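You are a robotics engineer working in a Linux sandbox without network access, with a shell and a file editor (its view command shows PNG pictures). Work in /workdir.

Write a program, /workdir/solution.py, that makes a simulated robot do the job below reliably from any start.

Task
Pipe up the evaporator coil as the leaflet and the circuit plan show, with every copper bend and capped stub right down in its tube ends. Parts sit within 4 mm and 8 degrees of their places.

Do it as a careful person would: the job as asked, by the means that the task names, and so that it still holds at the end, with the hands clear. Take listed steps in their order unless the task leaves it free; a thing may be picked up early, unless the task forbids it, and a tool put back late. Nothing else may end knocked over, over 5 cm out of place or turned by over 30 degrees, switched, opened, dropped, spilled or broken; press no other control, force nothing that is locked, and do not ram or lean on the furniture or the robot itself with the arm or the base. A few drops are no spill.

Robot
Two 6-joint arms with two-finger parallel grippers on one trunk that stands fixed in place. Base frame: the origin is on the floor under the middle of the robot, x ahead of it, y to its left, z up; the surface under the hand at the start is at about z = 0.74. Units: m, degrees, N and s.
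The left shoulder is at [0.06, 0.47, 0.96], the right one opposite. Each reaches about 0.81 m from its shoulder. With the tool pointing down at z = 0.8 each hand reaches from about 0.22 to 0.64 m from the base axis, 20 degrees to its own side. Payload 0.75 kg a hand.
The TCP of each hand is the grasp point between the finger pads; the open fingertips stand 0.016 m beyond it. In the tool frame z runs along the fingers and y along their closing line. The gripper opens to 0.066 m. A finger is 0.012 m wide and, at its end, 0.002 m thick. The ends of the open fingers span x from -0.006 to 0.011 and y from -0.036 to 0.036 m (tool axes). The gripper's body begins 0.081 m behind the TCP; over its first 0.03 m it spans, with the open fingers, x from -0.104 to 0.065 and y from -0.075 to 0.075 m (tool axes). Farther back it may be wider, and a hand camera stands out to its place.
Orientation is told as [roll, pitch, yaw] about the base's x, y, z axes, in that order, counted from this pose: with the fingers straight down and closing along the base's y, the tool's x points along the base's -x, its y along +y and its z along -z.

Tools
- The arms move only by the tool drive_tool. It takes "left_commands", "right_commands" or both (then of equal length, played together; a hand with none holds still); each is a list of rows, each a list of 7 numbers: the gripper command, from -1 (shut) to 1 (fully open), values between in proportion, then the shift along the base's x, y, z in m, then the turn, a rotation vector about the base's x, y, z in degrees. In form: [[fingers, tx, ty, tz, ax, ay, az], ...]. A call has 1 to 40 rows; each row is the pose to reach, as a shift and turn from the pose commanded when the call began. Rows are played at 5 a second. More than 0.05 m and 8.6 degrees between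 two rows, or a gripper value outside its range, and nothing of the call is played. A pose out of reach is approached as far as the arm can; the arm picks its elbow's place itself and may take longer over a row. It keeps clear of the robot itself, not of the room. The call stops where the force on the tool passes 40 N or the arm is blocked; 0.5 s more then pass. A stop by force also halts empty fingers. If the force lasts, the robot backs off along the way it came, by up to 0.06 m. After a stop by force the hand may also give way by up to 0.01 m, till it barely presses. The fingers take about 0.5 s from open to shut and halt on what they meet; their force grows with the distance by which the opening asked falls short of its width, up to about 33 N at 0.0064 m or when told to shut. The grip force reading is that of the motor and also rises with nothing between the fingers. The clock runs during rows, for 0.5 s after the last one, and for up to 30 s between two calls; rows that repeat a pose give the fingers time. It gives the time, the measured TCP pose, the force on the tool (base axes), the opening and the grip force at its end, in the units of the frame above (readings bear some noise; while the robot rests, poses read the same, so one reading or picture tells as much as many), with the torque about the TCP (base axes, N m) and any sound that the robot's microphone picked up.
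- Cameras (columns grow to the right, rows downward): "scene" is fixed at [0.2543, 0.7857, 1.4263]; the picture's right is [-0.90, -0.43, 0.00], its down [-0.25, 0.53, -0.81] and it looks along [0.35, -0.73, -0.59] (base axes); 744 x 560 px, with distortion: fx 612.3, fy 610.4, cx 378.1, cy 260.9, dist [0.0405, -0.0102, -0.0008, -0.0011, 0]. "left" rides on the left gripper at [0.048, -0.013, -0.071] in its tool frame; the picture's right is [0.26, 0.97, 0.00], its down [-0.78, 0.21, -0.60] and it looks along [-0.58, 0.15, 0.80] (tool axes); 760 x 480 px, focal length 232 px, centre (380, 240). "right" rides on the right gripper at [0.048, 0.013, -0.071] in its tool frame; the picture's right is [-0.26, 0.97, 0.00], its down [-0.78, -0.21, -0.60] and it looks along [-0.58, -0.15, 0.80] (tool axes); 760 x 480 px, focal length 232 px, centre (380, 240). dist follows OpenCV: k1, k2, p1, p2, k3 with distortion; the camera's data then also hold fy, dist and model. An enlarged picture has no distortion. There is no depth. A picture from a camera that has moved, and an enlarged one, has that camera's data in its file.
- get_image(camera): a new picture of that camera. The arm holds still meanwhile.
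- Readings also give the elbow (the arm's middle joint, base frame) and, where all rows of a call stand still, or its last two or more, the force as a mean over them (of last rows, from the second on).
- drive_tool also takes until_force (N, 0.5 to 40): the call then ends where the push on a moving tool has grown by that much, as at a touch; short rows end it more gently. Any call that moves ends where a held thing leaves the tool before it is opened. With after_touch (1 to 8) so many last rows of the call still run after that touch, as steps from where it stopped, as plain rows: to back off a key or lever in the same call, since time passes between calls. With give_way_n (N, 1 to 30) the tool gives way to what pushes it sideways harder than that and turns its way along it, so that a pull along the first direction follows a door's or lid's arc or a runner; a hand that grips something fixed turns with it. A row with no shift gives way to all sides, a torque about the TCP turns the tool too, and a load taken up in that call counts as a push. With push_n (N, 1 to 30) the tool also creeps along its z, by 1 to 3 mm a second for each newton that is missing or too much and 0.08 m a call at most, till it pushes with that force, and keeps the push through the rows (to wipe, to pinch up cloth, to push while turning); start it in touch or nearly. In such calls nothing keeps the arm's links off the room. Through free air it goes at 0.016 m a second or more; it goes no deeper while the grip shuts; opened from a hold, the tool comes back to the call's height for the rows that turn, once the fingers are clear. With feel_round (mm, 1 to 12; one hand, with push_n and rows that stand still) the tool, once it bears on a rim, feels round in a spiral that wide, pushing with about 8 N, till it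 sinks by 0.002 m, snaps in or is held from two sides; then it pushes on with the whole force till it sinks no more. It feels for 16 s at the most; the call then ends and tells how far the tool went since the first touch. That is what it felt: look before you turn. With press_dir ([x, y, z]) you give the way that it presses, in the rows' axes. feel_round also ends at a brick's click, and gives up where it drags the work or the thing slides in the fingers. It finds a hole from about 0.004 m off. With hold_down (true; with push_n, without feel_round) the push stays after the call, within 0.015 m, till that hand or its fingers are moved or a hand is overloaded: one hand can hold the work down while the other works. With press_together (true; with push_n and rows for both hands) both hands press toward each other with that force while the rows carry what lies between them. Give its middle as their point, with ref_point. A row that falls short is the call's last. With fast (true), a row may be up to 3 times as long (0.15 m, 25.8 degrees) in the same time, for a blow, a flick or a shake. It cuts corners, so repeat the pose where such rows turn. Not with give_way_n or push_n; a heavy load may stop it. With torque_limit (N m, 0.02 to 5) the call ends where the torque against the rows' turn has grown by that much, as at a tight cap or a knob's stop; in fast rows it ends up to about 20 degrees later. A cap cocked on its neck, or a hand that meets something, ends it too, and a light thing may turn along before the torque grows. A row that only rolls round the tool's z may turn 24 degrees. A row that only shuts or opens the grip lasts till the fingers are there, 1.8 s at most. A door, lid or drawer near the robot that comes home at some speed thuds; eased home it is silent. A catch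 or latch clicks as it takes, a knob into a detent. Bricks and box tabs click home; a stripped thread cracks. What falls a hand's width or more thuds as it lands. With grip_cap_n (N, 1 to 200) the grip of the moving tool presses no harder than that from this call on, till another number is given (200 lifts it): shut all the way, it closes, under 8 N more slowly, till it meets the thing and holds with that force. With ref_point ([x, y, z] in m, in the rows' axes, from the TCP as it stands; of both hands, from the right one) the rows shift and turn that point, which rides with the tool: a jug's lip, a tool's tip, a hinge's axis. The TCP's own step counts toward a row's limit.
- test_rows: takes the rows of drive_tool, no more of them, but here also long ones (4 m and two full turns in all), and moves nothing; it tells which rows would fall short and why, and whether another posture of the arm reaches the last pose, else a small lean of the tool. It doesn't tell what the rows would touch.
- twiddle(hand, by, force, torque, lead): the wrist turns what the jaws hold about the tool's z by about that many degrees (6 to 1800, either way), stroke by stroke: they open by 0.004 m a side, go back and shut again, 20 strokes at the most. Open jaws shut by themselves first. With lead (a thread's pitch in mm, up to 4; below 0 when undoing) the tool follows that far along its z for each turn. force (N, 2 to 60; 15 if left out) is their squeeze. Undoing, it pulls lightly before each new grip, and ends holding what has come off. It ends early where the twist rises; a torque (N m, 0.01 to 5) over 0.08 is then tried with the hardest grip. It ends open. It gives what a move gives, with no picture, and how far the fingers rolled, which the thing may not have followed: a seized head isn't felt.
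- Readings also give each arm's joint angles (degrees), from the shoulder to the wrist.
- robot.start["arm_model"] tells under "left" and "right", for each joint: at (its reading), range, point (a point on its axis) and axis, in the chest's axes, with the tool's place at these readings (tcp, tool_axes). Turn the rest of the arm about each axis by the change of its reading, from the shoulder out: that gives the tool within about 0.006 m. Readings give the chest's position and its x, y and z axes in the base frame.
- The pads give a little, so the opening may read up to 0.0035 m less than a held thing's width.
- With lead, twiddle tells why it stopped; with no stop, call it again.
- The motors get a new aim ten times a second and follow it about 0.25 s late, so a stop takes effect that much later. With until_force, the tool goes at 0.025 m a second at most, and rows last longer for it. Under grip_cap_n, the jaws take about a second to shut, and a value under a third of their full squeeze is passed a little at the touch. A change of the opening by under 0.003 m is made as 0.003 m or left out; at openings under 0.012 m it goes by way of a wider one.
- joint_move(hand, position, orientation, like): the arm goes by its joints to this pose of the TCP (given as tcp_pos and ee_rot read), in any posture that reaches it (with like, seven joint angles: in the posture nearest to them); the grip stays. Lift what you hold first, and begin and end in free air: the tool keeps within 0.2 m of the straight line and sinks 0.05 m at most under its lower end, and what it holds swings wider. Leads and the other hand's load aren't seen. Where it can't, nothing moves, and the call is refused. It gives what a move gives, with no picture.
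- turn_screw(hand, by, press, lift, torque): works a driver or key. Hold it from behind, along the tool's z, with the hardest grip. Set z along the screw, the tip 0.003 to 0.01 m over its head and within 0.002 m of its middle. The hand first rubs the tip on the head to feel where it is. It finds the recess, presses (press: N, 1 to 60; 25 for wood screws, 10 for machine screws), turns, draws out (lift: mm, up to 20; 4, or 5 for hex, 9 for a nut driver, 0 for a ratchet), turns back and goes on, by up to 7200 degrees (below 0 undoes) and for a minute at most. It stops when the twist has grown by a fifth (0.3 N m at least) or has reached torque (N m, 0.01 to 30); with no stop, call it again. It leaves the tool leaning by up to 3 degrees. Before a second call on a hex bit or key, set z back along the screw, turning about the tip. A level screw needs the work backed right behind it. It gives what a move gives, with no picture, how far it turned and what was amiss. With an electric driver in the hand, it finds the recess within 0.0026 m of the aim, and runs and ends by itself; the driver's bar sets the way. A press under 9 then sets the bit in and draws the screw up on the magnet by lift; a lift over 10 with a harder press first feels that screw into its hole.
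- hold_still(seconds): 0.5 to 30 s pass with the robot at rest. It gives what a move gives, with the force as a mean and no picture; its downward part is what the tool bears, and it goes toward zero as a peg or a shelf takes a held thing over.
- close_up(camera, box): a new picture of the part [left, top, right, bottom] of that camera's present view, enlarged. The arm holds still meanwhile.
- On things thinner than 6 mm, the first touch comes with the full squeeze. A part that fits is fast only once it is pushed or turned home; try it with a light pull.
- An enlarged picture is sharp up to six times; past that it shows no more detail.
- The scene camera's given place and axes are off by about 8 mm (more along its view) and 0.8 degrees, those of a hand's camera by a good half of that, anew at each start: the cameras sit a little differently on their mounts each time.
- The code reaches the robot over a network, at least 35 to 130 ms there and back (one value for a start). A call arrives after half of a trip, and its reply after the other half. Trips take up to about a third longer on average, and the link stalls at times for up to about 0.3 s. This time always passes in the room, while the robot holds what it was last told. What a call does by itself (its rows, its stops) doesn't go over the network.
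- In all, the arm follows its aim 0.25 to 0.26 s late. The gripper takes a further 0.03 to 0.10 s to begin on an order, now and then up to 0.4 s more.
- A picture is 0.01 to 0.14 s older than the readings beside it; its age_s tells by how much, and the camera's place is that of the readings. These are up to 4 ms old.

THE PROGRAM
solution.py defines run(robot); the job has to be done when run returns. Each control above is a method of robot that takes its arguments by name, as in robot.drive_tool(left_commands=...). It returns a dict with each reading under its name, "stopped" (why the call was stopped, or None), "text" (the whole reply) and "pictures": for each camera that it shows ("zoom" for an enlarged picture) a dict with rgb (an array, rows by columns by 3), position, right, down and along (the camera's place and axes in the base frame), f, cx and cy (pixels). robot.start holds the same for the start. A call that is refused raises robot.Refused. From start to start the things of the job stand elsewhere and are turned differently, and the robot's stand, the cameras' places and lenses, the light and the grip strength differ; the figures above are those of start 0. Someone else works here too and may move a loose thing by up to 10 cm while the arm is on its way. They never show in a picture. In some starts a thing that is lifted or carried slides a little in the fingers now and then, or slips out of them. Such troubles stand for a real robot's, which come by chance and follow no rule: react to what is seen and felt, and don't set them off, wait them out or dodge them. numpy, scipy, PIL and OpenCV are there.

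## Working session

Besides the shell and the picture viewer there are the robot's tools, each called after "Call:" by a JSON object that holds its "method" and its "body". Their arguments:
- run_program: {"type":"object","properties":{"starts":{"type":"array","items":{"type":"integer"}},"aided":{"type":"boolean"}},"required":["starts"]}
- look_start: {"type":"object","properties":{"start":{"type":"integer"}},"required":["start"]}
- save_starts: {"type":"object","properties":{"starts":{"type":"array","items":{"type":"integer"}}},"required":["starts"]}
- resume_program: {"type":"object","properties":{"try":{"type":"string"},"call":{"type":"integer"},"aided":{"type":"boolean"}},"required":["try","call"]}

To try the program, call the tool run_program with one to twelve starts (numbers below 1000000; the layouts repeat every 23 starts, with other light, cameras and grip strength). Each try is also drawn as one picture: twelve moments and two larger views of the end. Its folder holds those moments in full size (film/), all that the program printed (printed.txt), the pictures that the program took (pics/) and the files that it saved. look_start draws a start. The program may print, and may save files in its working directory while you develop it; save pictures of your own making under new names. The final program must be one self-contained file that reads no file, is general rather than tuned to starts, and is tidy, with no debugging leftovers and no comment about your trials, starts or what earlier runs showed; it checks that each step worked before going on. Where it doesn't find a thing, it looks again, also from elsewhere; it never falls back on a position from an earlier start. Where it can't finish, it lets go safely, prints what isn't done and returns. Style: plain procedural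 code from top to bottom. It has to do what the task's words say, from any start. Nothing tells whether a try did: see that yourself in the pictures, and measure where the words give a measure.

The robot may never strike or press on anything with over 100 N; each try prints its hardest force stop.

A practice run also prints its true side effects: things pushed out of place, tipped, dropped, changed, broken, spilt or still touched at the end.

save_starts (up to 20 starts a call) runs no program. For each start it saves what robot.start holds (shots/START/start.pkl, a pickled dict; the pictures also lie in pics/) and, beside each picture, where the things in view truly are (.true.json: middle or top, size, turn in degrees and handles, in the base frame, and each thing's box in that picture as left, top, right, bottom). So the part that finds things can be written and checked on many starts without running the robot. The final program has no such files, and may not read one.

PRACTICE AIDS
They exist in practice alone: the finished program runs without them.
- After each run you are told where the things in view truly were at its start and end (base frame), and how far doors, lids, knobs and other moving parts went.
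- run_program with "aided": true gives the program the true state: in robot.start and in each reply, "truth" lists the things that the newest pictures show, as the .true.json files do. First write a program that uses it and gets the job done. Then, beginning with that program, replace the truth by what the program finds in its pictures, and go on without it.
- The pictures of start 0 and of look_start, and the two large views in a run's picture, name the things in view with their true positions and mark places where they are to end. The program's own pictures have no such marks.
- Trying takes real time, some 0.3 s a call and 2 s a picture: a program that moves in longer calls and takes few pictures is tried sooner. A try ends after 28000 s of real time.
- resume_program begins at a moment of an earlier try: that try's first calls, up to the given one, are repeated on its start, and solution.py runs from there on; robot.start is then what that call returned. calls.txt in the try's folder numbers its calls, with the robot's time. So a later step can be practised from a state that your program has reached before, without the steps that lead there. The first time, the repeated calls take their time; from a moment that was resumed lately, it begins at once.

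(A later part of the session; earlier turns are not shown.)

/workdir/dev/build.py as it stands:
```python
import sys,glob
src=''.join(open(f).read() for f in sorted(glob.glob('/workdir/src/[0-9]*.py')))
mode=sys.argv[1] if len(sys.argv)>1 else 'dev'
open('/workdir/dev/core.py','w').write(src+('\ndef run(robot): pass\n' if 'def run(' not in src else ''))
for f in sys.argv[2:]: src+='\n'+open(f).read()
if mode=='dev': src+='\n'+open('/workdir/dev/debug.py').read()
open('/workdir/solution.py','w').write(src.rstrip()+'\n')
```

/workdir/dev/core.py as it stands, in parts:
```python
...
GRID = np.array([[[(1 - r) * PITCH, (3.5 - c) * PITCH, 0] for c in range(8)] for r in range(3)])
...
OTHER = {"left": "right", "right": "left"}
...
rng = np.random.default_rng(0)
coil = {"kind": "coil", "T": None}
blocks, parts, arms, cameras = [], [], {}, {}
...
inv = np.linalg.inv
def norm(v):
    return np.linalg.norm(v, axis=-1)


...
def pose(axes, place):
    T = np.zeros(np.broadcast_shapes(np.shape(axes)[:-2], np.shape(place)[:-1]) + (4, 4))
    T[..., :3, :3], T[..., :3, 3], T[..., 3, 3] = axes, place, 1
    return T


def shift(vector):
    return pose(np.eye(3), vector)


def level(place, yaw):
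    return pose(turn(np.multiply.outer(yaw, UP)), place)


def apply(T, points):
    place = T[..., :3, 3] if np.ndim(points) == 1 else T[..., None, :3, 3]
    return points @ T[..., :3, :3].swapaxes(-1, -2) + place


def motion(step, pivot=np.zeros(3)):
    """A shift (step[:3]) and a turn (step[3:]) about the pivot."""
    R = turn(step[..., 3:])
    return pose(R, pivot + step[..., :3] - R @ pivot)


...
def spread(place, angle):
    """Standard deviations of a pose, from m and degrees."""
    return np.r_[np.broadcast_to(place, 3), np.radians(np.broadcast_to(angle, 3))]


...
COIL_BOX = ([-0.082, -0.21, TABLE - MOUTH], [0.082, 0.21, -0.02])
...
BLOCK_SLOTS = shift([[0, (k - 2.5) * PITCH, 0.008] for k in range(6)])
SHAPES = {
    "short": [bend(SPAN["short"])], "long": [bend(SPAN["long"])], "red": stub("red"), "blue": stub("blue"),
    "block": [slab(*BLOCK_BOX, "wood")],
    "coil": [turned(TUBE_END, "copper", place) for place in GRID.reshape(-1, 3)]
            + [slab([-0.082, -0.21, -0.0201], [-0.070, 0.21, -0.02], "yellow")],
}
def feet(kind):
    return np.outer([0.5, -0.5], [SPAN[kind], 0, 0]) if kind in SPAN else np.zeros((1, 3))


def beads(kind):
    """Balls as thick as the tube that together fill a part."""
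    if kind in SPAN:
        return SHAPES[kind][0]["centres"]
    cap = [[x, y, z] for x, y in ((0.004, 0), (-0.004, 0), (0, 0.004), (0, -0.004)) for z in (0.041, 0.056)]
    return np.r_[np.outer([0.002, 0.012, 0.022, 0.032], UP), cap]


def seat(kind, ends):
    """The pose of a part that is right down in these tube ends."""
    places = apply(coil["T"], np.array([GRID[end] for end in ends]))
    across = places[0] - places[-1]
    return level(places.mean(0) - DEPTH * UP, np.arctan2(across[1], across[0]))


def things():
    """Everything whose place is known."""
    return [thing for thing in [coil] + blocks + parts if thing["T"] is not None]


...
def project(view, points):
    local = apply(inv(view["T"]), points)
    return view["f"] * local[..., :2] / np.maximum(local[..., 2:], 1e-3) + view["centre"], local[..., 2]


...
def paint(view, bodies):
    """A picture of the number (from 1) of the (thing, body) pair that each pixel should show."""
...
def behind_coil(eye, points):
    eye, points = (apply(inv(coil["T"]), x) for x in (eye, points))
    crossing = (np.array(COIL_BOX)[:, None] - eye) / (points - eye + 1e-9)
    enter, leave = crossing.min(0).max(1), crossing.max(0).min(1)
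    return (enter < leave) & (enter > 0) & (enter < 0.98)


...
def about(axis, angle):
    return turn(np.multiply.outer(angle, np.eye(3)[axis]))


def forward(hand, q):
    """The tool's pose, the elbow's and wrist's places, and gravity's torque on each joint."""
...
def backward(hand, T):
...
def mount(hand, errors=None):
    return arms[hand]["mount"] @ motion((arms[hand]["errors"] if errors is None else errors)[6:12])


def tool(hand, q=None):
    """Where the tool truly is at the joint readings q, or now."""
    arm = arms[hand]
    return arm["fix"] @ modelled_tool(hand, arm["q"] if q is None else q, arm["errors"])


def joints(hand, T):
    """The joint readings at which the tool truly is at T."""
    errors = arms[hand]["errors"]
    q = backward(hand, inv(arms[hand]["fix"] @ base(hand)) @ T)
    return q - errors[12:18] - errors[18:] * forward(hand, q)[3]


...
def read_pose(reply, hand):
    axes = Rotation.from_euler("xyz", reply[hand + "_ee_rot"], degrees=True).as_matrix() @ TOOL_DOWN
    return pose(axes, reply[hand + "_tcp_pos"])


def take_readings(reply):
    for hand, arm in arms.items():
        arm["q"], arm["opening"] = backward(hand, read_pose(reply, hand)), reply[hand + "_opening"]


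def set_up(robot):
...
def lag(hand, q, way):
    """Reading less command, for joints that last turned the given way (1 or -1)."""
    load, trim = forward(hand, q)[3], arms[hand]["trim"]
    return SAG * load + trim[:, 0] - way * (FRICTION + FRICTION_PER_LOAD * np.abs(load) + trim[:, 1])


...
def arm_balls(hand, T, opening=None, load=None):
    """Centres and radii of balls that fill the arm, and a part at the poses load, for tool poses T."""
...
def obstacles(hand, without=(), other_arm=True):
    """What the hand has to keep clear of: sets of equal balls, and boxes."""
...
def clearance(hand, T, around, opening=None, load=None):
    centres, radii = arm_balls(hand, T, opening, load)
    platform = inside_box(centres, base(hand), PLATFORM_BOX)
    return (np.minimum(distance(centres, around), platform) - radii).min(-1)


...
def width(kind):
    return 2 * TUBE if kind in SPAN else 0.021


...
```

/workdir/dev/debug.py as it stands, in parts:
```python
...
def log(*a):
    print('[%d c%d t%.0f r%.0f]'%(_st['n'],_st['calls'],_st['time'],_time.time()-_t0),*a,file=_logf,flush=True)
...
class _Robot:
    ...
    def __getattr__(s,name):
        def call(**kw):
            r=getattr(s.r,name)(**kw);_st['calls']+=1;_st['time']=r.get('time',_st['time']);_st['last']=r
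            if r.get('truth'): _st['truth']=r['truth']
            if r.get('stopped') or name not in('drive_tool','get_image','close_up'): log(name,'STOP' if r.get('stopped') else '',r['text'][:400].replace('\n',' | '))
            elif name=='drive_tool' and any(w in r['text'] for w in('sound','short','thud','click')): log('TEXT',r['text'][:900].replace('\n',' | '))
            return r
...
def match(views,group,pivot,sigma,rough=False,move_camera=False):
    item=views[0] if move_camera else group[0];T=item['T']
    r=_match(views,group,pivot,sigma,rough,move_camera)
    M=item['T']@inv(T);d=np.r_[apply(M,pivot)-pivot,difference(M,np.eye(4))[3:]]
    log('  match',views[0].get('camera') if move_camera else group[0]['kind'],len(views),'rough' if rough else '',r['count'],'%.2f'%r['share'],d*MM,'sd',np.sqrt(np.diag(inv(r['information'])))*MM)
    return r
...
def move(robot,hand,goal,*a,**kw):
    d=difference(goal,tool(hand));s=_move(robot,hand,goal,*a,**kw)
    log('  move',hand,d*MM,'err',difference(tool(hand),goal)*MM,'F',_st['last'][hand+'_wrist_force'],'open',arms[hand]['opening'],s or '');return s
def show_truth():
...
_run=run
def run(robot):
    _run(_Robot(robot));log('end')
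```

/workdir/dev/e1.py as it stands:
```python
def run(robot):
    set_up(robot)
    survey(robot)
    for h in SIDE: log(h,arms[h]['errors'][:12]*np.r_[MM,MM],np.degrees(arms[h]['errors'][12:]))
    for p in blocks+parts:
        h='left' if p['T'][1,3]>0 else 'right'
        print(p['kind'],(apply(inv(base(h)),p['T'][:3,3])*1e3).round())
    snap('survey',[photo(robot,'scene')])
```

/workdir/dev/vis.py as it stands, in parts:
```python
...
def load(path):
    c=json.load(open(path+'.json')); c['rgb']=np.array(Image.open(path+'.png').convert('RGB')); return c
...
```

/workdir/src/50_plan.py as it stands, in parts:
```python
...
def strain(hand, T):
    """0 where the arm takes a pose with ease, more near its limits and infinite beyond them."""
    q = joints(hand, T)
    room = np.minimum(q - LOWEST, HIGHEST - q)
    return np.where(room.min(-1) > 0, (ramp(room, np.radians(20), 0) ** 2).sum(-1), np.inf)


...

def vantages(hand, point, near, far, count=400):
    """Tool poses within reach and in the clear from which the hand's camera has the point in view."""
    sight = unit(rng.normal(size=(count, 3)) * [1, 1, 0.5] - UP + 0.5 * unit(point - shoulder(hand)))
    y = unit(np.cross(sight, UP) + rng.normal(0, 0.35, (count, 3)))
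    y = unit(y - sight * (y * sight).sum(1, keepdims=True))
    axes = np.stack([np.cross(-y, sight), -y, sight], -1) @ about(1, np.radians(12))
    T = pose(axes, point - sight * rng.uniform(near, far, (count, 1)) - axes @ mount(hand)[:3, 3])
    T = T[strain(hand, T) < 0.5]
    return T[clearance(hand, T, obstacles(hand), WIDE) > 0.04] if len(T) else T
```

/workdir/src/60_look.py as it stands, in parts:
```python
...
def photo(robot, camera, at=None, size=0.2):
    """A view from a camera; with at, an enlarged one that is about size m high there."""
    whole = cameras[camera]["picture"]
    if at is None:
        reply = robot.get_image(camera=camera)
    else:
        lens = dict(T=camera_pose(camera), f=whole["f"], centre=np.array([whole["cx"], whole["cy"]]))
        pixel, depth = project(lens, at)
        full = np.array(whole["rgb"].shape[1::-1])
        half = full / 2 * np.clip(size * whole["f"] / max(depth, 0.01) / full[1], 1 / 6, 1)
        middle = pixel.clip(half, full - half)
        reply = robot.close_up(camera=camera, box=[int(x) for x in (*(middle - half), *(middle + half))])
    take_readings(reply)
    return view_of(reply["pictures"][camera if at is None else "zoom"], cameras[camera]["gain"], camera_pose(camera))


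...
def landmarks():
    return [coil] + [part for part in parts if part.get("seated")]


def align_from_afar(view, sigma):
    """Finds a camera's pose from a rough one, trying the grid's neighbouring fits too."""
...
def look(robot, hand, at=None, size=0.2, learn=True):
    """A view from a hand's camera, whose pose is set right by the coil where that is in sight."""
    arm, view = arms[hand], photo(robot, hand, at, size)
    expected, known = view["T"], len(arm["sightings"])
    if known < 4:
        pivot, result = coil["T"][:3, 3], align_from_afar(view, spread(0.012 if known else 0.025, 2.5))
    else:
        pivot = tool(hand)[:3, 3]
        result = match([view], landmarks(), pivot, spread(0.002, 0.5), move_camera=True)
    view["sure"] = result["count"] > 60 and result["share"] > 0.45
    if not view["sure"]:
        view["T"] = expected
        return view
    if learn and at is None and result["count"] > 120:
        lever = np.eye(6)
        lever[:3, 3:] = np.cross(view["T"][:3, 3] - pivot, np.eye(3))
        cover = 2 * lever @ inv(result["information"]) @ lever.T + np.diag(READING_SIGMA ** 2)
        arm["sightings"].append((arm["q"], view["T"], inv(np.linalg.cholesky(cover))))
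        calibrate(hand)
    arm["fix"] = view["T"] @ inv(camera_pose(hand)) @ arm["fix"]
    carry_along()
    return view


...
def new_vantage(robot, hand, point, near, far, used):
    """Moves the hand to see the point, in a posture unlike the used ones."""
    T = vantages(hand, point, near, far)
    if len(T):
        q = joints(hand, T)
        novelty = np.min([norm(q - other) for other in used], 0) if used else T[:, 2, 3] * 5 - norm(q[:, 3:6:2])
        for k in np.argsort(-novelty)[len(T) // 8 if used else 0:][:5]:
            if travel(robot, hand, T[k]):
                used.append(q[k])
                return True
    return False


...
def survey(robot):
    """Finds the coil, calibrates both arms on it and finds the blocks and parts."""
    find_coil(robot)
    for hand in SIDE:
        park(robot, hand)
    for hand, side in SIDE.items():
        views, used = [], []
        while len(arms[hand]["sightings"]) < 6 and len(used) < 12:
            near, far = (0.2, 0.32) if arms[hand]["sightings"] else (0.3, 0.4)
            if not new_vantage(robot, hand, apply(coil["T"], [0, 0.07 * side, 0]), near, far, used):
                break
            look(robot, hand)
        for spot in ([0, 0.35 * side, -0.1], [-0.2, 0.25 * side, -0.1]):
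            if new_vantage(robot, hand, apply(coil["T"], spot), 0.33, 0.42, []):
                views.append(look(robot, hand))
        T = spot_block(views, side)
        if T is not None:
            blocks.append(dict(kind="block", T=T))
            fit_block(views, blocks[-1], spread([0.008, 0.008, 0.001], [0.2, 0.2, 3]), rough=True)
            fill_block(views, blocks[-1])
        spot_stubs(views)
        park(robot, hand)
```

```bash
cd /workdir; python3 - <<'E'
s=open('src/60_look.py').read()
s=s.replace("    take_readings(reply)\n    return view_of","    return view_of")
open('src/60_look.py','w').write(s)
s=open('dev/debug.py').read()
s=s.replace("    _run(_Robot(robot));log('end')","""    try: _run(_Robot(robot));log('end')
    except Exception:
        import traceback;log(traceback.format_exc());print('CRASH',traceback.format_exc()[-300:])""")
s=s.replace("_st['last']=r\n","_st['last']=r if 'left_opening' in r else _st.get('last')\n")
open('dev/debug.py','w').write(s)
E
cat > dev/mock.py <<'E'
"""usage: mock.py layout [seed]  - runs solution.py against a kinematic stand-in"""
import sys,os,pickle,json,runpy,time,importlib.util
import numpy as np,cv2
from scipy.spatial.transform import Rotation
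spec=importlib.util.spec_from_file_location('W','/workdir/dev/core.py');W=importlib.util.module_from_spec(spec);spec.loader.exec_module(W)
st=int(sys.argv[1]);seed=int(sys.argv[2]) if len(sys.argv)>2 else 0;rng=np.random.default_rng(seed*100+st)
S=pickle.load(open(f'/workdir/shots/{st}/start.pkl','rb'))
COILS={0:(.565,-.028,-.4),1:(.595,-.075,-.5),2:(.572,.06,-2.5),3:(.522,-.042,-5),4:(.552,.054,-2.5),5:(.554,.106,7.5),6:(.612,-.058,1),7:(.595,-.061,2.5),8:(.581,-.101,-4.5),9:(.554,-.088,-8),10:(.551,-.135,-7),11:(.547,-.054,-10.5)}
c=COILS[st];W.coil['T']=W.level([c[0],c[1],W.MOUTH],np.radians(c[2]))
tr={}
for cam in('scene','left','right'):
    for t in json.load(open(f'/workdir/shots/{st}/pics/000_{cam}.true.json'))['things']: tr[tuple(t['centre'])]=t
for side in(1,-1):
    b=sorted([t for t in tr.values() if ('return bend' in t['name'] or 'crossover' in t['name']) and t['centre'][1]*side>0],key=lambda t:-t['centre'][0])[0]
    B=dict(kind='block',T=W.level([*b['centre'][:2],.74],np.radians(b['yaw']))@W.shift([0,-.125,0]));W.blocks.append(B)
    for k,kind in enumerate(['short']*5 if side>0 else ['short']*3+['long']*2): W.parts.append(dict(kind=kind,T=B['T']@W.BLOCK_SLOTS[k+1]))
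    kind='red' if side>0 else 'blue';L=[t['centre'][:2] for t in tr.values() if kind in t['name'] and 'stub' in t['name']]
    for p in (L+[[.3,.3*side],[.25,.4*side]])[:2]: W.parts.append(dict(kind=kind,T=W.shift([*p,.74])))
if seed:
    M=W.motion(np.r_[rng.uniform(-.025,.025,2),0,0,0,rng.uniform(-.06,.06)],np.array([.55,0,0]))
    for t in W.things(): t['T']=M@t['T']
class Refused(Exception): pass
COL=dict(copper=(170,85,40),red=(200,35,30),blue=(40,80,190),wood=(215,165,100),yellow=(235,190,45))
class Robot:
    Refused=Refused
    def __init__(s):
        s.start=S;W.set_up(s);s.t=0;s.minclear=1;s.pics=0
        for h,a in W.arms.items(): a['errors']=rng.normal(size=24)*W.ERROR_SIGMA*.6*(np.arange(24)>=6)
        s.scene=W.motion(rng.normal(size=6)*W.spread(.005,.4),W.cameras['scene']['T'][:3,3])@W.cameras['scene']['T']
    def reply(s,**k):
        r=dict(time=s.t,stopped=None,text='',pictures={},**k)
        for h,a in W.arms.items():
            T=W.motion(rng.normal(size=6)*W.spread(.00015,.05),W.forward(h,a['q'])[0][:3,3])@W.forward(h,a['q'])[0]
            r.update({h+'_tcp_pos':T[:3,3].round(4),h+'_ee_rot':Rotation.from_matrix(T[:3,:3]@W.TOOL_DOWN).as_euler('xyz',degrees=True),h+'_opening':a['opening'],h+'_wrist_force':[0,0,0],h+'_grip_force':30.})
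        return r
    def drive_tool(s,left_commands=None,right_commands=None,**kw):
        lost=None
        for h,rows in(('left',left_commands),('right',right_commands)):
            if rows is None: continue
            rows=np.array(rows);a=W.arms[h];C=a['command'];d=np.diff(np.r_[np.zeros((1,7)),rows],axis=0);o=W.arms[W.OTHER[h]]
            if len(rows)>40 or W.norm(d[:,1:4]).max()>.05 or W.norm(d[:,4:]).max()>8.6 or np.abs(rows[:,0]).max()>1: raise Refused(str(d))
            for row in rows:
                a['command']=W.motion(np.r_[row[1:4],np.radians(row[4:])],C[:3,3])@C;qc=W.backward(h,a['command'])
                a['q']=np.clip(a['q'],qc+W.lag(h,qc,1),qc+W.lag(h,qc,-1));s.t+=.2
                want=.033*(row[0]+1);T=W.tool(h)
                if a['holds'] is not None and want>W.width(a['holds']['kind']):
                    p=a['holds'];a['holds']=None
                    if o['holds'] is p: p['grip']=W.inv(W.tool(W.OTHER[h]))@p['T']
                    else:
                        F=W.apply(W.inv(W.coil['T'])@p['T'],W.feet(p['kind']));G=W.GRID.reshape(-1,3);near=G[W.norm(F[:,None]-G).argmin(1)]
                        print('released',p['kind'],((F-near)*1e3).round(1).tolist())
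                        if W.norm((F-near)[:,:2]).max()<.002: p['T']=W.seat(p['kind'],[divmod(k,8) for k in W.norm(F[:,None]-G).argmin(1)])
                if a['holds'] is None and want<.005:
                    for p in W.parts:
                        X=W.apply(W.inv(T)@p['T'],W.beads(p['kind']))
                        if W.norm(X-W.PAD).min()<.0095: a['holds']=p;p['grip']=W.inv(T)@p['T'];p['grips']=dict(p.get('grips',{}),**{h:p['grip']})
                a['opening']=want if a['holds'] is None else W.width(a['holds']['kind'])-.002
                p=a['holds']
                if p is not None and o['holds'] is not p:
                    p['T']=T@p['grip']
                    if DROP and p['T'][2,3]>.9 and rng.random()<DROP:
                        a['holds']=None;a['opening']=0;lost='the held thing left the tool';x=rng.uniform([.27,-.3],[.42,.3])
                        p['T']=W.level([*x,.74+W.TUBE],rng.uniform(0,7))@W.pose(W.about(0,np.pi/2-(0 if p['kind'] in W.SPAN else .115)),np.zeros(3));print('DROP',p['kind'],x)
                a['asked']=a['opening']
                cl=W.clearance(h,T,W.obstacles(h,[p for p in W.parts if W.norm(W.apply(p['T'],W.beads(p['kind']))-T[:3,3]).min()<.02]),a['opening'])
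                if cl<-.001: print('COLLISION',h,round(cl,4),T[:3,3].round(3),'t',round(s.t))
                if lost: break
        s.t+=.6;return dict(s.reply(),stopped=lost)
    def hold_still(s,seconds): s.t+=seconds;return s.reply()
    def render(s,cam,f,cx,cy):
        T=s.scene if cam=='scene' else W.tool(cam)@W.mount(cam);H,Wd=S['pictures'][cam]['rgb'].shape[:2];k=2;s.pics+=1
        v=dict(T=T,f=f*k,centre=np.array([cx,cy])*k-.5,image=np.zeros((H*k,Wd*k),np.uint8))
        im=np.empty((H*k,Wd*k,3),np.uint8);im[:]=(125,142,160)
        def draw(ts):
            B=[(t,b) for t in ts for b in W.SHAPES[t['kind']]];lab=W.paint(v,B)
            im[lab>0]=np.array([(0,0,0)]+[COL[b['colour']] for _,b in B],np.uint8)[lab[lab>0]]
        low=[t for t in W.blocks+W.parts if t['T'][2,3]<.83];draw(low)
        g=np.linspace(0,1,9);X=np.stack(np.meshgrid(g,g,[0,1]),-1).reshape(-1,3)*np.subtract(W.COIL_BOX[1],W.COIL_BOX[0])+W.COIL_BOX[0]
        u,z=W.project(v,W.apply(W.coil['T'],X))
        if (z>.02).any(): cv2.fillConvexPoly(im,cv2.convexHull(u[z>.02].astype(np.int32)),(85,97,105))
        draw([t for t in low if not W.behind_coil(T[:3,3],t['T'][None,:3,3]+[0,0,.02])[0] and t['kind']!='block'])
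        draw([W.coil]+[t for t in W.parts if t['T'][2,3]>=.83])
        for h in W.SIDE:
            C,r=W.arm_balls(h,W.tool(h),W.arms[h]['opening']);u,z=W.project(v,C)
            for a,b,d in zip(u,r,z):
                if d>.035 and np.abs(a).max()<1e4 and(h!=cam or b<.0105): cv2.circle(im,(int(a[0]),int(a[1])),int(b*f*k/d),(38,36,35),-1)
        im=cv2.resize(im,(Wd,H),interpolation=cv2.INTER_AREA)/W.cameras[cam]['gain']
        return dict(rgb=(im+rng.normal(0,1.5,im.shape)).clip(0,255).astype(np.uint8),f=f,cx=cx,cy=cy)
    def get_image(s,camera):
        p=S['pictures'][camera];return dict(pictures={camera:s.render(camera,p['f'],p['cx'],p['cy'])})
    def close_up(s,camera,box):
        p=S['pictures'][camera];k=p['rgb'].shape[1]/(box[2]-box[0]);return dict(pictures=dict(zoom=s.render(camera,p['f']*k,(p['cx']-box[0])*k,(p['cy']-box[1])*k)))
DROP=float(os.environ.get('DROP',0))
d=f'/tmp/mock{st}';os.system(f'rm -rf {d};mkdir -p {d}');os.chdir(d);R=Robot();t=time.time()
runpy.run_path('/workdir/solution.py')['run'](R)
ok=sum(any(p['kind']==k and W.norm(p['T'][:3,3]-W.seat(k,e)[:3,3])<.002 for p in W.parts) for k,e in W.PLAN)
print('MOCK',st,seed,'seated',ok,'sim',round(R.t),'pics',R.pics,'real',round(time.time()-t))
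E
python3 dev/build.py dev dev/e1.py; python3 dev/mock.py 0; grep -v '  match' /tmp/mock0/log.txt | cut -c1-190 | head -40
```

```text
block [561. 285. 742.]
block [ 537. -354.  741.]
short [685. 299. 750.]
short [635. 294. 750.]
short [586. 288. 750.]
short [536. 283. 750.]
short [486. 277. 751.]
red [368. 357. 741.]
red [331. 135. 741.]
blue [ 332. -181.  741.]
blue [ 480. -451.  741.]
long [ 662. -353.  749.]
long [ 612. -353.  749.]
short [ 562. -353.  749.]
short [ 512. -354.  749.]
short [ 462. -354.  749.]
MOCK 0 0 seated 0 sim 155 pics 19 real 19
[0 c3 t7 r2] travel left True [ 344.83  470.   1094.74] q [  0. -30. 115.   0.  70.   0.] err [-0.13  0.4   0.56  0.08  0.03 -0.01] cpu 0.1
[0 c5 t15 r2] travel right True [ 344.83 -470.   1094.74] q [ -0. -30. 115.  -0.  70.  -0.] err [-0.23 -0.3  -0.14 -0.1  -0.04  0.11] cpu 0.1
[0 c7 t23 r2] travel left True [ 475.32  103.83 1091.08] q [-43.  30.  42.   5.  89.   7.] err [-0.12 -0.53 -0.38 -0.12 -0.04  0.04] cpu 0.1
[0 c8 t23 r3] look left True 1 fix [-0.08  0.05 -0.07 -0.02 -0.02 -0.01]
[0 c10 t31 r3] travel left True [556.14 260.74 880.55] q [ -1.  52.  77. -84.  84. 115.] err [-0.08 -0.16 -0.93 -0.06  0.15  0.03] cpu 0.1
[0 c11 t31 r4] look left False 1 fix [0. 0. 0. 0. 0. 0.]
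[0 c15 t47 r5] travel left True [387.01  42.12 931.9 ] q [-70.  36.  87.  79.  68. -99.] err [-0.02 -0.77  0.7  -0.26 -0.05  0.  ] cpu 0.3
[0 c16 t47 r6] look left True 2 fix [-0.07 -0.05  0.05 -0.   -0.01  0.02]
[0 c19 t59 r6] travel left True [455.8  198.81 970.4 ] q [-22.   8. 116. -77.  29.  90.] err [-0.47  0.27 -0.05  0.09 -0.04  0.01] cpu 0.2
[0 c20 t59 r7] look left True 3 fix [ 0.06 -0.06  0.03 -0.04  0.01 -0.04]
[0 c22 t65 r7] travel left True [486.76 113.32 968.98] q [-37.  19.  91.  -5.  30. -23.] err [ 0.05  0.65  0.13  0.17  0.11 -0.03] cpu 0.1
[0 c23 t65 r8] look left True 4 fix [-0.15  0.01  0.13  0.04 -0.08  0.03]
[0 c24 t70 r8] travel left True [441.15 191.27 991.84] q [-25.   3. 115. -58.  28.  20.] err [-0.27  0.25 -0.48  0.   -0.13  0.  ] cpu 0.1
[0 c25 t70 r8] look left True 5 fix [ 0.67  0.12 -0.12 -0.04  0.14 -0.05]
[0 c26 t74 r8] travel left True [506.18 104.91 971.3 ] q [-35.  25.  81. -11.  39.  43.] err [ 0.32  0.1   0.33 -0.1   0.09  0.32] cpu 0.1
[0 c27 t74 r9] look left True 6 fix [-0.06  0.   -0.06  0.03  0.03  0.03]
[0 c28 t79 r9] travel left True [ 520.58  406.65 1063.47] q [ -2.  25.  56. -11. 100.   6.] err [ 0.23  0.59  0.02  0.13 -0.12 -0.08] cpu 0.1
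[0 c29 t79 r9] look left True 7 fix [ 0.55 -0.94 -0.86 -0.13  0.15  0.18]
[0 c31 t85 r9] travel left True [ 298.96  305.08 1070.19] q [-29. -17. 107.  -4.  82.   5.] err [-0.16 -0.34  0.37 -0.1   0.14 -0.04] cpu 0.1
[0 c32 t85 r9] look left True 8 fix [ 2.02 -0.13 -0.83 -0.07 -0.12 -0.06]
[0 c33 t89 r11] travel left True [ 337.74  464.48 1097.33] q [  0. -30. 115.  -0.  70.   0.] err [-0.06 -0.39  0.03 -0.08  0.03  0.03] cpu 0.0
[0 c35 t97 r11] travel right True [ 477.35 -148.12 1104.4 ] q [39. 27. 45. -4. 93.  1.] err [-0.15  0.12 -0.3   0.04  0.09  0.08] cpu 0.1
[0 c36 t97 r12] look right True 1 fix [-0.14 -0.1  -0.14  0.03 -0.04  0.  ]
[0 c38 t105 r12] travel right True [ 496.99 -322.45  932.56] q [  -4.   26.  105.   78.   71. -111.] err [-0.03  0.3  -0.28  0.15  0.23  0.05] cpu 0.1
[0 c39 t105 r13] look right True 2 fix [ 0.05  0.03  0.02 -0.02  0.02 -0.01]
[0 c42 t116 r13] travel right True [ 464.57 -132.27  966.41] q [ 46.  17.  94. -36.  39.  98.] err [-0.11  0.46  1.32  0.11 -0.1   0.05] cpu 0.1
[0 c43 t116 r14] look right True 3 fix [-0.05  0.06 -0.04 -0.05 -0.03 -0.01]
[0 c45 t124 r15] travel right True [ 495.17 -121.26  989.31] q [ 39.  23.  76.  -8.  52. -69.] err [ 0.03  0.01 -0.41  0.04 -0.03 -0.06] cpu 0.1
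[0 c46 t124 r16] look right True 4 fix [ -0.68 -48.67  -0.1   -0.22   0.39  -0.2 ]
[0 c48 t133 r16] travel right True [ 339.81 -140.35  940.86] q [ 70.  13. 125. -99.  57. 129.] err [ 0.15  0.16  0.17 -0.13 -0.09 -0.02] cpu 0.1
[0 c49 t133 r17] look right True 5 fix [-0.    0.23  0.17  0.01  0.11 -0.05]
[0 c51 t141 r17] travel right True [ 506.41 -150.33 1022.46] q [ 31.  28.  59.   9.  74. 131.] err [ 0.31  0.32  0.16 -0.03  0.04 -0.13] cpu 0.1
[0 c52 t141 r17] look right True 6 fix [-0.18 -0.18  0.46 -0.02 -0.08 -0.04]
[0 c54 t148 r17] travel right True [ 469.84 -399.56 1096.08] q [10.  9. 71. -3. 93. -7.] err [-0.2  -0.57 -0.16 -0.1  -0.11 -0.02] cpu 0.1
[0 c55 t148 r17] look right True 7 fix [ 0.62  0.48 -0.62  0.16  0.07 -0.03]
[0 c56 t151 r17] travel right True [ 349.63 -309.03 1051.9 ] q [25. -1. 93.  3. 93.  6.] err [-0.32  0.08  0.19  0.02  0.13 -0.05] cpu 0.0
[0 c57 t151 r18] look right True 8 fix [ 1.9  -0.29 -1.13  0.15  0.1   0.12]
[0 c58 t155 r19] travel right True [ 334.88 -461.74 1092.12] q [ -0. -30. 115.   0.  69.  -1.] err [ 0.58 -0.15  0.42 -0.01 -0.24  0.04] cpu 0.1
[0 c58 t155 r19] left [-21.04  -4.3   -0.67  -0.14   0.12  -0.89   3.58   2.2   -1.18  -0.44  -0.08  -0.1 ] [-0.22 -0.18 -0.36 -1.08 -0.88 -0.12 -0.    0.05 -0.03  0.44 -0.19  0.04]
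[0 c58 t155 r19] right [-12.24  -0.06  -0.64  -0.     0.06  -0.44  -2.98  -1.19   0.73   0.14   0.04   0.17] [-0.   -0.2   0.24  2.22 -2.    2.12 -0.    0.02  0.1   0.05  0.58 -0.03]
```

```bash
cd /workdir; python3 - <<'E'
s=open('src/60_look.py').read()
s=s.replace('''    if known < 4:
        pivot, result = coil["T"][:3, 3], align_from_afar(view, spread(0.012 if known else 0.025, 2.5))
    else:''','''    if known == 0:
        pivot, result = coil["T"][:3, 3], align_from_afar(view, spread(0.025, 2.5))
    elif known < 4:
        pivot = coil["T"][:3, 3]
        result = match([view], landmarks(), pivot, spread(0.007, 1.2), rough=True, move_camera=True)
    else:''')
s=s.replace("[len(T) // 8 if used else 0:][:5]","[:5]")
s=s.replace('''(0.2, 0.32) if arms[hand]["sightings"] else (0.3, 0.4)''','''(0.2, 0.3) if arms[hand]["sightings"] else (0.3, 0.38)''')
open('src/60_look.py','w').write(s)
s=open('src/50_plan.py').read()
s=s.replace("    T = T[strain(hand, T) < 0.5]\n","    T = T[(strain(hand, T) < 0.5) & (sight[:, 2] < -0.5) & (np.abs(joints(hand, T)[:, 3::2]) < [1.0, 1.3]).all(1)]\n").replace("count=400","count=1000")
open('src/50_plan.py','w').write(s)
E
python3 dev/build.py dev dev/e1.py; python3 dev/mock.py 5 | tail -1; grep look /tmp/mock5/log.txt | cut -c1-190 | head -40
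```

```text
MOCK 5 0 seated 0 sim 123 pics 18 real 14
[0 c7 t19 r4] look left True 1 fix [-0.09  0.12 -0.17 -0.03 -0.02 -0.01]
[0 c10 t26 r5] look left True 2 fix [ 0.12 -0.01  0.08  0.    0.07 -0.02]
[0 c13 t34 r5] look left True 3 fix [ 0.08  0.01  0.1   0.03  0.07 -0.  ]
[0 c16 t40 r6] look left True 4 fix [ 0.17  0.39 -0.33 -0.16  0.04  0.07]
[0 c19 t49 r6] look left True 5 fix [-0.19 -0.27  0.06  0.04 -0.01  0.02]
[0 c22 t57 r6] look left True 6 fix [ 0.22  0.22 -0.29 -0.03 -0.    0.05]
[0 c24 t61 r7] look left True 7 fix [ 0.35 -0.45 -0.47 -0.1   0.04 -0.  ]
[0 c26 t65 r7] look left True 8 fix [ 0.84  0.09 -1.06 -0.07 -0.07  0.02]
[0 c30 t77 r10] look right True 1 fix [-0.03 -0.   -0.02 -0.   -0.01 -0.  ]
[0 c32 t81 r10] look right True 2 fix [-0.09  0.03  0.31 -0.04  0.03 -0.05]
[0 c35 t90 r11] look right True 3 fix [ 0.14  0.07 -0.06 -0.05  0.05 -0.01]
[0 c37 t94 r11] look right True 4 fix [-0.01  0.3   0.14 -0.02  0.   -0.02]
[0 c40 t101 r11] look right True 5 fix [-0.1   0.21 -0.09 -0.04 -0.21  0.13]
[0 c43 t109 r12] look right True 6 fix [-0.04  0.12 -0.07 -0.06  0.04 -0.03]
[0 c46 t115 r12] look right True 7 fix [ 0.47  0.62 -0.82  0.07 -0.05 -0.07]
[0 c48 t119 r12] look right True 8 fix [ 1.37 -0.19 -0.48  0.03 -0.    0.18]
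```

Call:
{"method": "run_program", "body": {"starts": [0,2,5], "aided": true}}

```text
start 0: the program ran to its end; ended at 145 s after 55 calls; force stops 0; side effects: none; picture: runs/009_start0/film.png
truly, at the start (base frame, m): short return bend middle [0.483, 0.272, 0.776], turned -84.0 degrees; short return bend middle [0.533, 0.277, 0.776], turned -84.0 degrees; short return bend middle [0.583, 0.282, 0.776], turned -84.0 degrees; short return bend middle [0.633, 0.287, 0.776], turned -84.0 degrees; short return bend middle [0.682, 0.293, 0.776], turned -84.0 degrees; red inlet stub middle [0.364, 0.354, 0.771], turned 62.0 degrees; red inlet stub middle [0.324, 0.131, 0.771], turned -39.0 degrees; short return bend middle [0.462, -0.356, 0.776], turned -90.0 degrees; short return bend middle [0.512, -0.356, 0.776], turned -90.0 degrees; short return bend middle [0.562, -0.356, 0.776], turned -90.0 degrees; long crossover bend middle [0.612, -0.356, 0.782], turned -90.0 degrees; long crossover bend middle [0.662, -0.357, 0.782], turned -90.0 degrees; blue outlet stub middle [0.333, -0.183, 0.771], turned 46.0 degrees; blue outlet stub middle [0.481, -0.45, 0.771], turned -138.0 degrees; drilled bend block middle [0.558, 0.28, 0.75], turned -84.0 degrees
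truly, at the end (base frame, m): short return bend middle [0.483, 0.272, 0.776], turned -84.0 degrees; short return bend middle [0.533, 0.277, 0.776], turned -84.0 degrees; short return bend middle [0.583, 0.282, 0.776], turned -84.0 degrees; short return bend middle [0.633, 0.287, 0.776], turned -84.0 degrees; short return bend middle [0.682, 0.293, 0.776], turned -84.0 degrees; red inlet stub middle [0.364, 0.354, 0.771], turned 62.0 degrees; red inlet stub middle [0.324, 0.131, 0.771], turned -39.0 degrees; short return bend middle [0.462, -0.356, 0.776], turned -90.0 degrees; short return bend middle [0.512, -0.356, 0.776], turned -90.0 degrees; short return bend middle [0.562, -0.356, 0.776], turned -90.0 degrees; long crossover bend middle [0.612, -0.356, 0.782], turned -90.0 degrees; long crossover bend middle [0.662, -0.357, 0.782], turned -90.0 degrees; blue outlet stub middle [0.481, -0.45, 0.771], turned -138.0 degrees; drilled bend block middle [0.537, -0.356, 0.75], turned -90.0 degrees; drilled bend block middle [0.558, 0.28, 0.75], turned -84.0 degrees
block [555. 282. 741.]
block [ 532. -354.  739.]
short [679. 295. 748.]
short [630. 290. 749.]
short [580. 285. 749.]
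short [530. 279. 749.]
short [480. 274. 749.]
red [361. 356. 742.]
red [322. 132. 741.]
long [ 657. -354.  748.]
long [ 607. -354.  748.]
short [ 557. -354.  747.]
short [ 507. -354.  747.]
short [ 457. -355.  747.]
blue [ 477. -449.  742.]
blue [ 329. -182.  739.]

start 2: the program ran to its end; ended at 156 s after 59 calls; force stops 0; side effects: none; picture: runs/009_start2/film.png
truly, at the start (base frame, m): short return bend middle [0.552, 0.376, 0.776], turned -99.0 degrees; short return bend middle [0.602, 0.368, 0.776], turned -99.0 degrees; short return bend middle [0.651, 0.36, 0.776], turned -99.0 degrees; short return bend middle [0.7, 0.352, 0.776], turned -99.0 degrees; short return bend middle [0.75, 0.343, 0.776], turned -99.0 degrees; red inlet stub middle [0.38, 0.456, 0.771], turned -91.0 degrees; red inlet stub middle [0.386, 0.388, 0.771], turned -155.0 degrees; short return bend middle [0.532, -0.298, 0.776], turned -88.0 degrees; short return bend middle [0.582, -0.296, 0.776], turned -88.0 degrees; short return bend middle [0.632, -0.294, 0.776], turned -88.0 degrees; long crossover bend middle [0.682, -0.292, 0.782], turned -88.0 degrees; long crossover bend middle [0.732, -0.29, 0.782], turned -88.0 degrees; blue outlet stub middle [0.347, -0.153, 0.771], turned -138.0 degrees; blue outlet stub middle [0.336, -0.322, 0.771], turned 156.0 degrees; drilled bend block middle [0.626, 0.364, 0.75], turned -99.0 degrees
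truly, at the end (base frame, m): short return bend middle [0.552, 0.376, 0.776], turned -99.0 degrees; short return bend middle [0.602, 0.368, 0.776], turned -99.0 degrees; short return bend middle [0.651, 0.36, 0.776], turned -99.0 degrees; short return bend middle [0.7, 0.352, 0.776], turned -99.0 degrees; short return bend middle [0.75, 0.343, 0.776], turned -99.0 degrees; red inlet stub middle [0.38, 0.456, 0.771], turned -91.0 degrees; red inlet stub middle [0.386, 0.388, 0.771], turned -155.0 degrees; short return bend middle [0.532, -0.298, 0.776], turned -88.0 degrees; short return bend middle [0.582, -0.296, 0.776], turned -88.0 degrees; short return bend middle [0.632, -0.294, 0.776], turned -88.0 degrees; long crossover bend middle [0.682, -0.292, 0.782], turned -88.0 degrees; long crossover bend middle [0.732, -0.29, 0.782], turned -88.0 degrees; blue outlet stub middle [0.347, -0.153, 0.771], turned -138.0 degrees; blue outlet stub middle [0.336, -0.322, 0.771], turned 156.0 degrees
block [618. 359. 738.]
block [ 602. -295.  746.]
short [742. 339. 745.]
short [692. 347. 745.]
short [643. 355. 746.]
short [594. 364. 746.]
short [545. 372. 746.]
red [375. 452. 737.]
red [381. 384. 737.]
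blue [ 334. -325.  741.]
blue [ 346. -155.  741.]
long [ 727. -291.  754.]
long [ 677. -293.  754.]
short [ 627. -294.  754.]
short [ 577. -296.  754.]
short [ 527. -298.  754.]

start 5: the program ran to its end; ended at 165 s after 58 calls; force stops 0; side effects: none; picture: runs/009_start5/film.png
truly, at the start (base frame, m): short return bend middle [0.469, 0.444, 0.776], turned -63.0 degrees; short return bend middle [0.513, 0.468, 0.776], turned -63.0 degrees; short return bend middle [0.558, 0.491, 0.776], turned -63.0 degrees; short return bend middle [0.602, 0.514, 0.776], turned -63.0 degrees; short return bend middle [0.646, 0.537, 0.776], turned -63.0 degrees; red inlet stub middle [0.335, 0.313, 0.771], turned -74.0 degrees; red inlet stub middle [0.301, 0.381, 0.771], turned 142.0 degrees; short return bend middle [0.497, -0.198, 0.776], turned -80.0 degrees; short return bend middle [0.547, -0.19, 0.776], turned -80.0 degrees; short return bend middle [0.596, -0.181, 0.776], turned -80.0 degrees; long crossover bend middle [0.645, -0.173, 0.782], turned -80.0 degrees; long crossover bend middle [0.694, -0.164, 0.782], turned -80.0 degrees; blue outlet stub middle [0.417, -0.201, 0.771], turned -90.0 degrees; blue outlet stub middle [0.543, -0.327, 0.771], turned -74.0 degrees; drilled bend block middle [0.571, -0.185, 0.75], turned -80.0 degrees
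truly, at the end (base frame, m): short return bend middle [0.469, 0.444, 0.776], turned -63.0 degrees; short return bend middle [0.513, 0.468, 0.776], turned -63.0 degrees; short return bend middle [0.558, 0.491, 0.776], turned -63.0 degrees; short return bend middle [0.602, 0.514, 0.776], turned -63.0 degrees; short return bend middle [0.646, 0.537, 0.776], turned -63.0 degrees; red inlet stub middle [0.335, 0.313, 0.771], turned -74.0 degrees; red inlet stub middle [0.301, 0.381, 0.771], turned 142.0 degrees; short return bend middle [0.497, -0.198, 0.776], turned -80.0 degrees; short return bend middle [0.547, -0.19, 0.776], turned -80.0 degrees; short return bend middle [0.596, -0.181, 0.776], turned -80.0 degrees; long crossover bend middle [0.645, -0.173, 0.782], turned -80.0 degrees; long crossover bend middle [0.694, -0.164, 0.782], turned -80.0 degrees; blue outlet stub middle [0.417, -0.201, 0.771], turned -90.0 degrees; blue outlet stub middle [0.543, -0.327, 0.771], turned -74.0 degrees; drilled bend block middle [0.536, 0.479, 0.75], turned -63.0 degrees
block [537. 478. 739.]
block [ 587. -184.  741.]
short [648. 535. 747.]
short [604. 512. 747.]
short [559. 489. 747.]
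short [515. 466. 747.]
short [471. 443. 747.]
red [302. 380. 739.]
red [337. 312. 739.]
long [ 710. -162.  750.]
long [ 661. -171.  749.]
short [ 611. -179.  749.]
short [ 562. -188.  749.]
short [ 513. -197.  749.]
blue [ 559. -327.  742.]
blue [ 433. -201.  741.]
```

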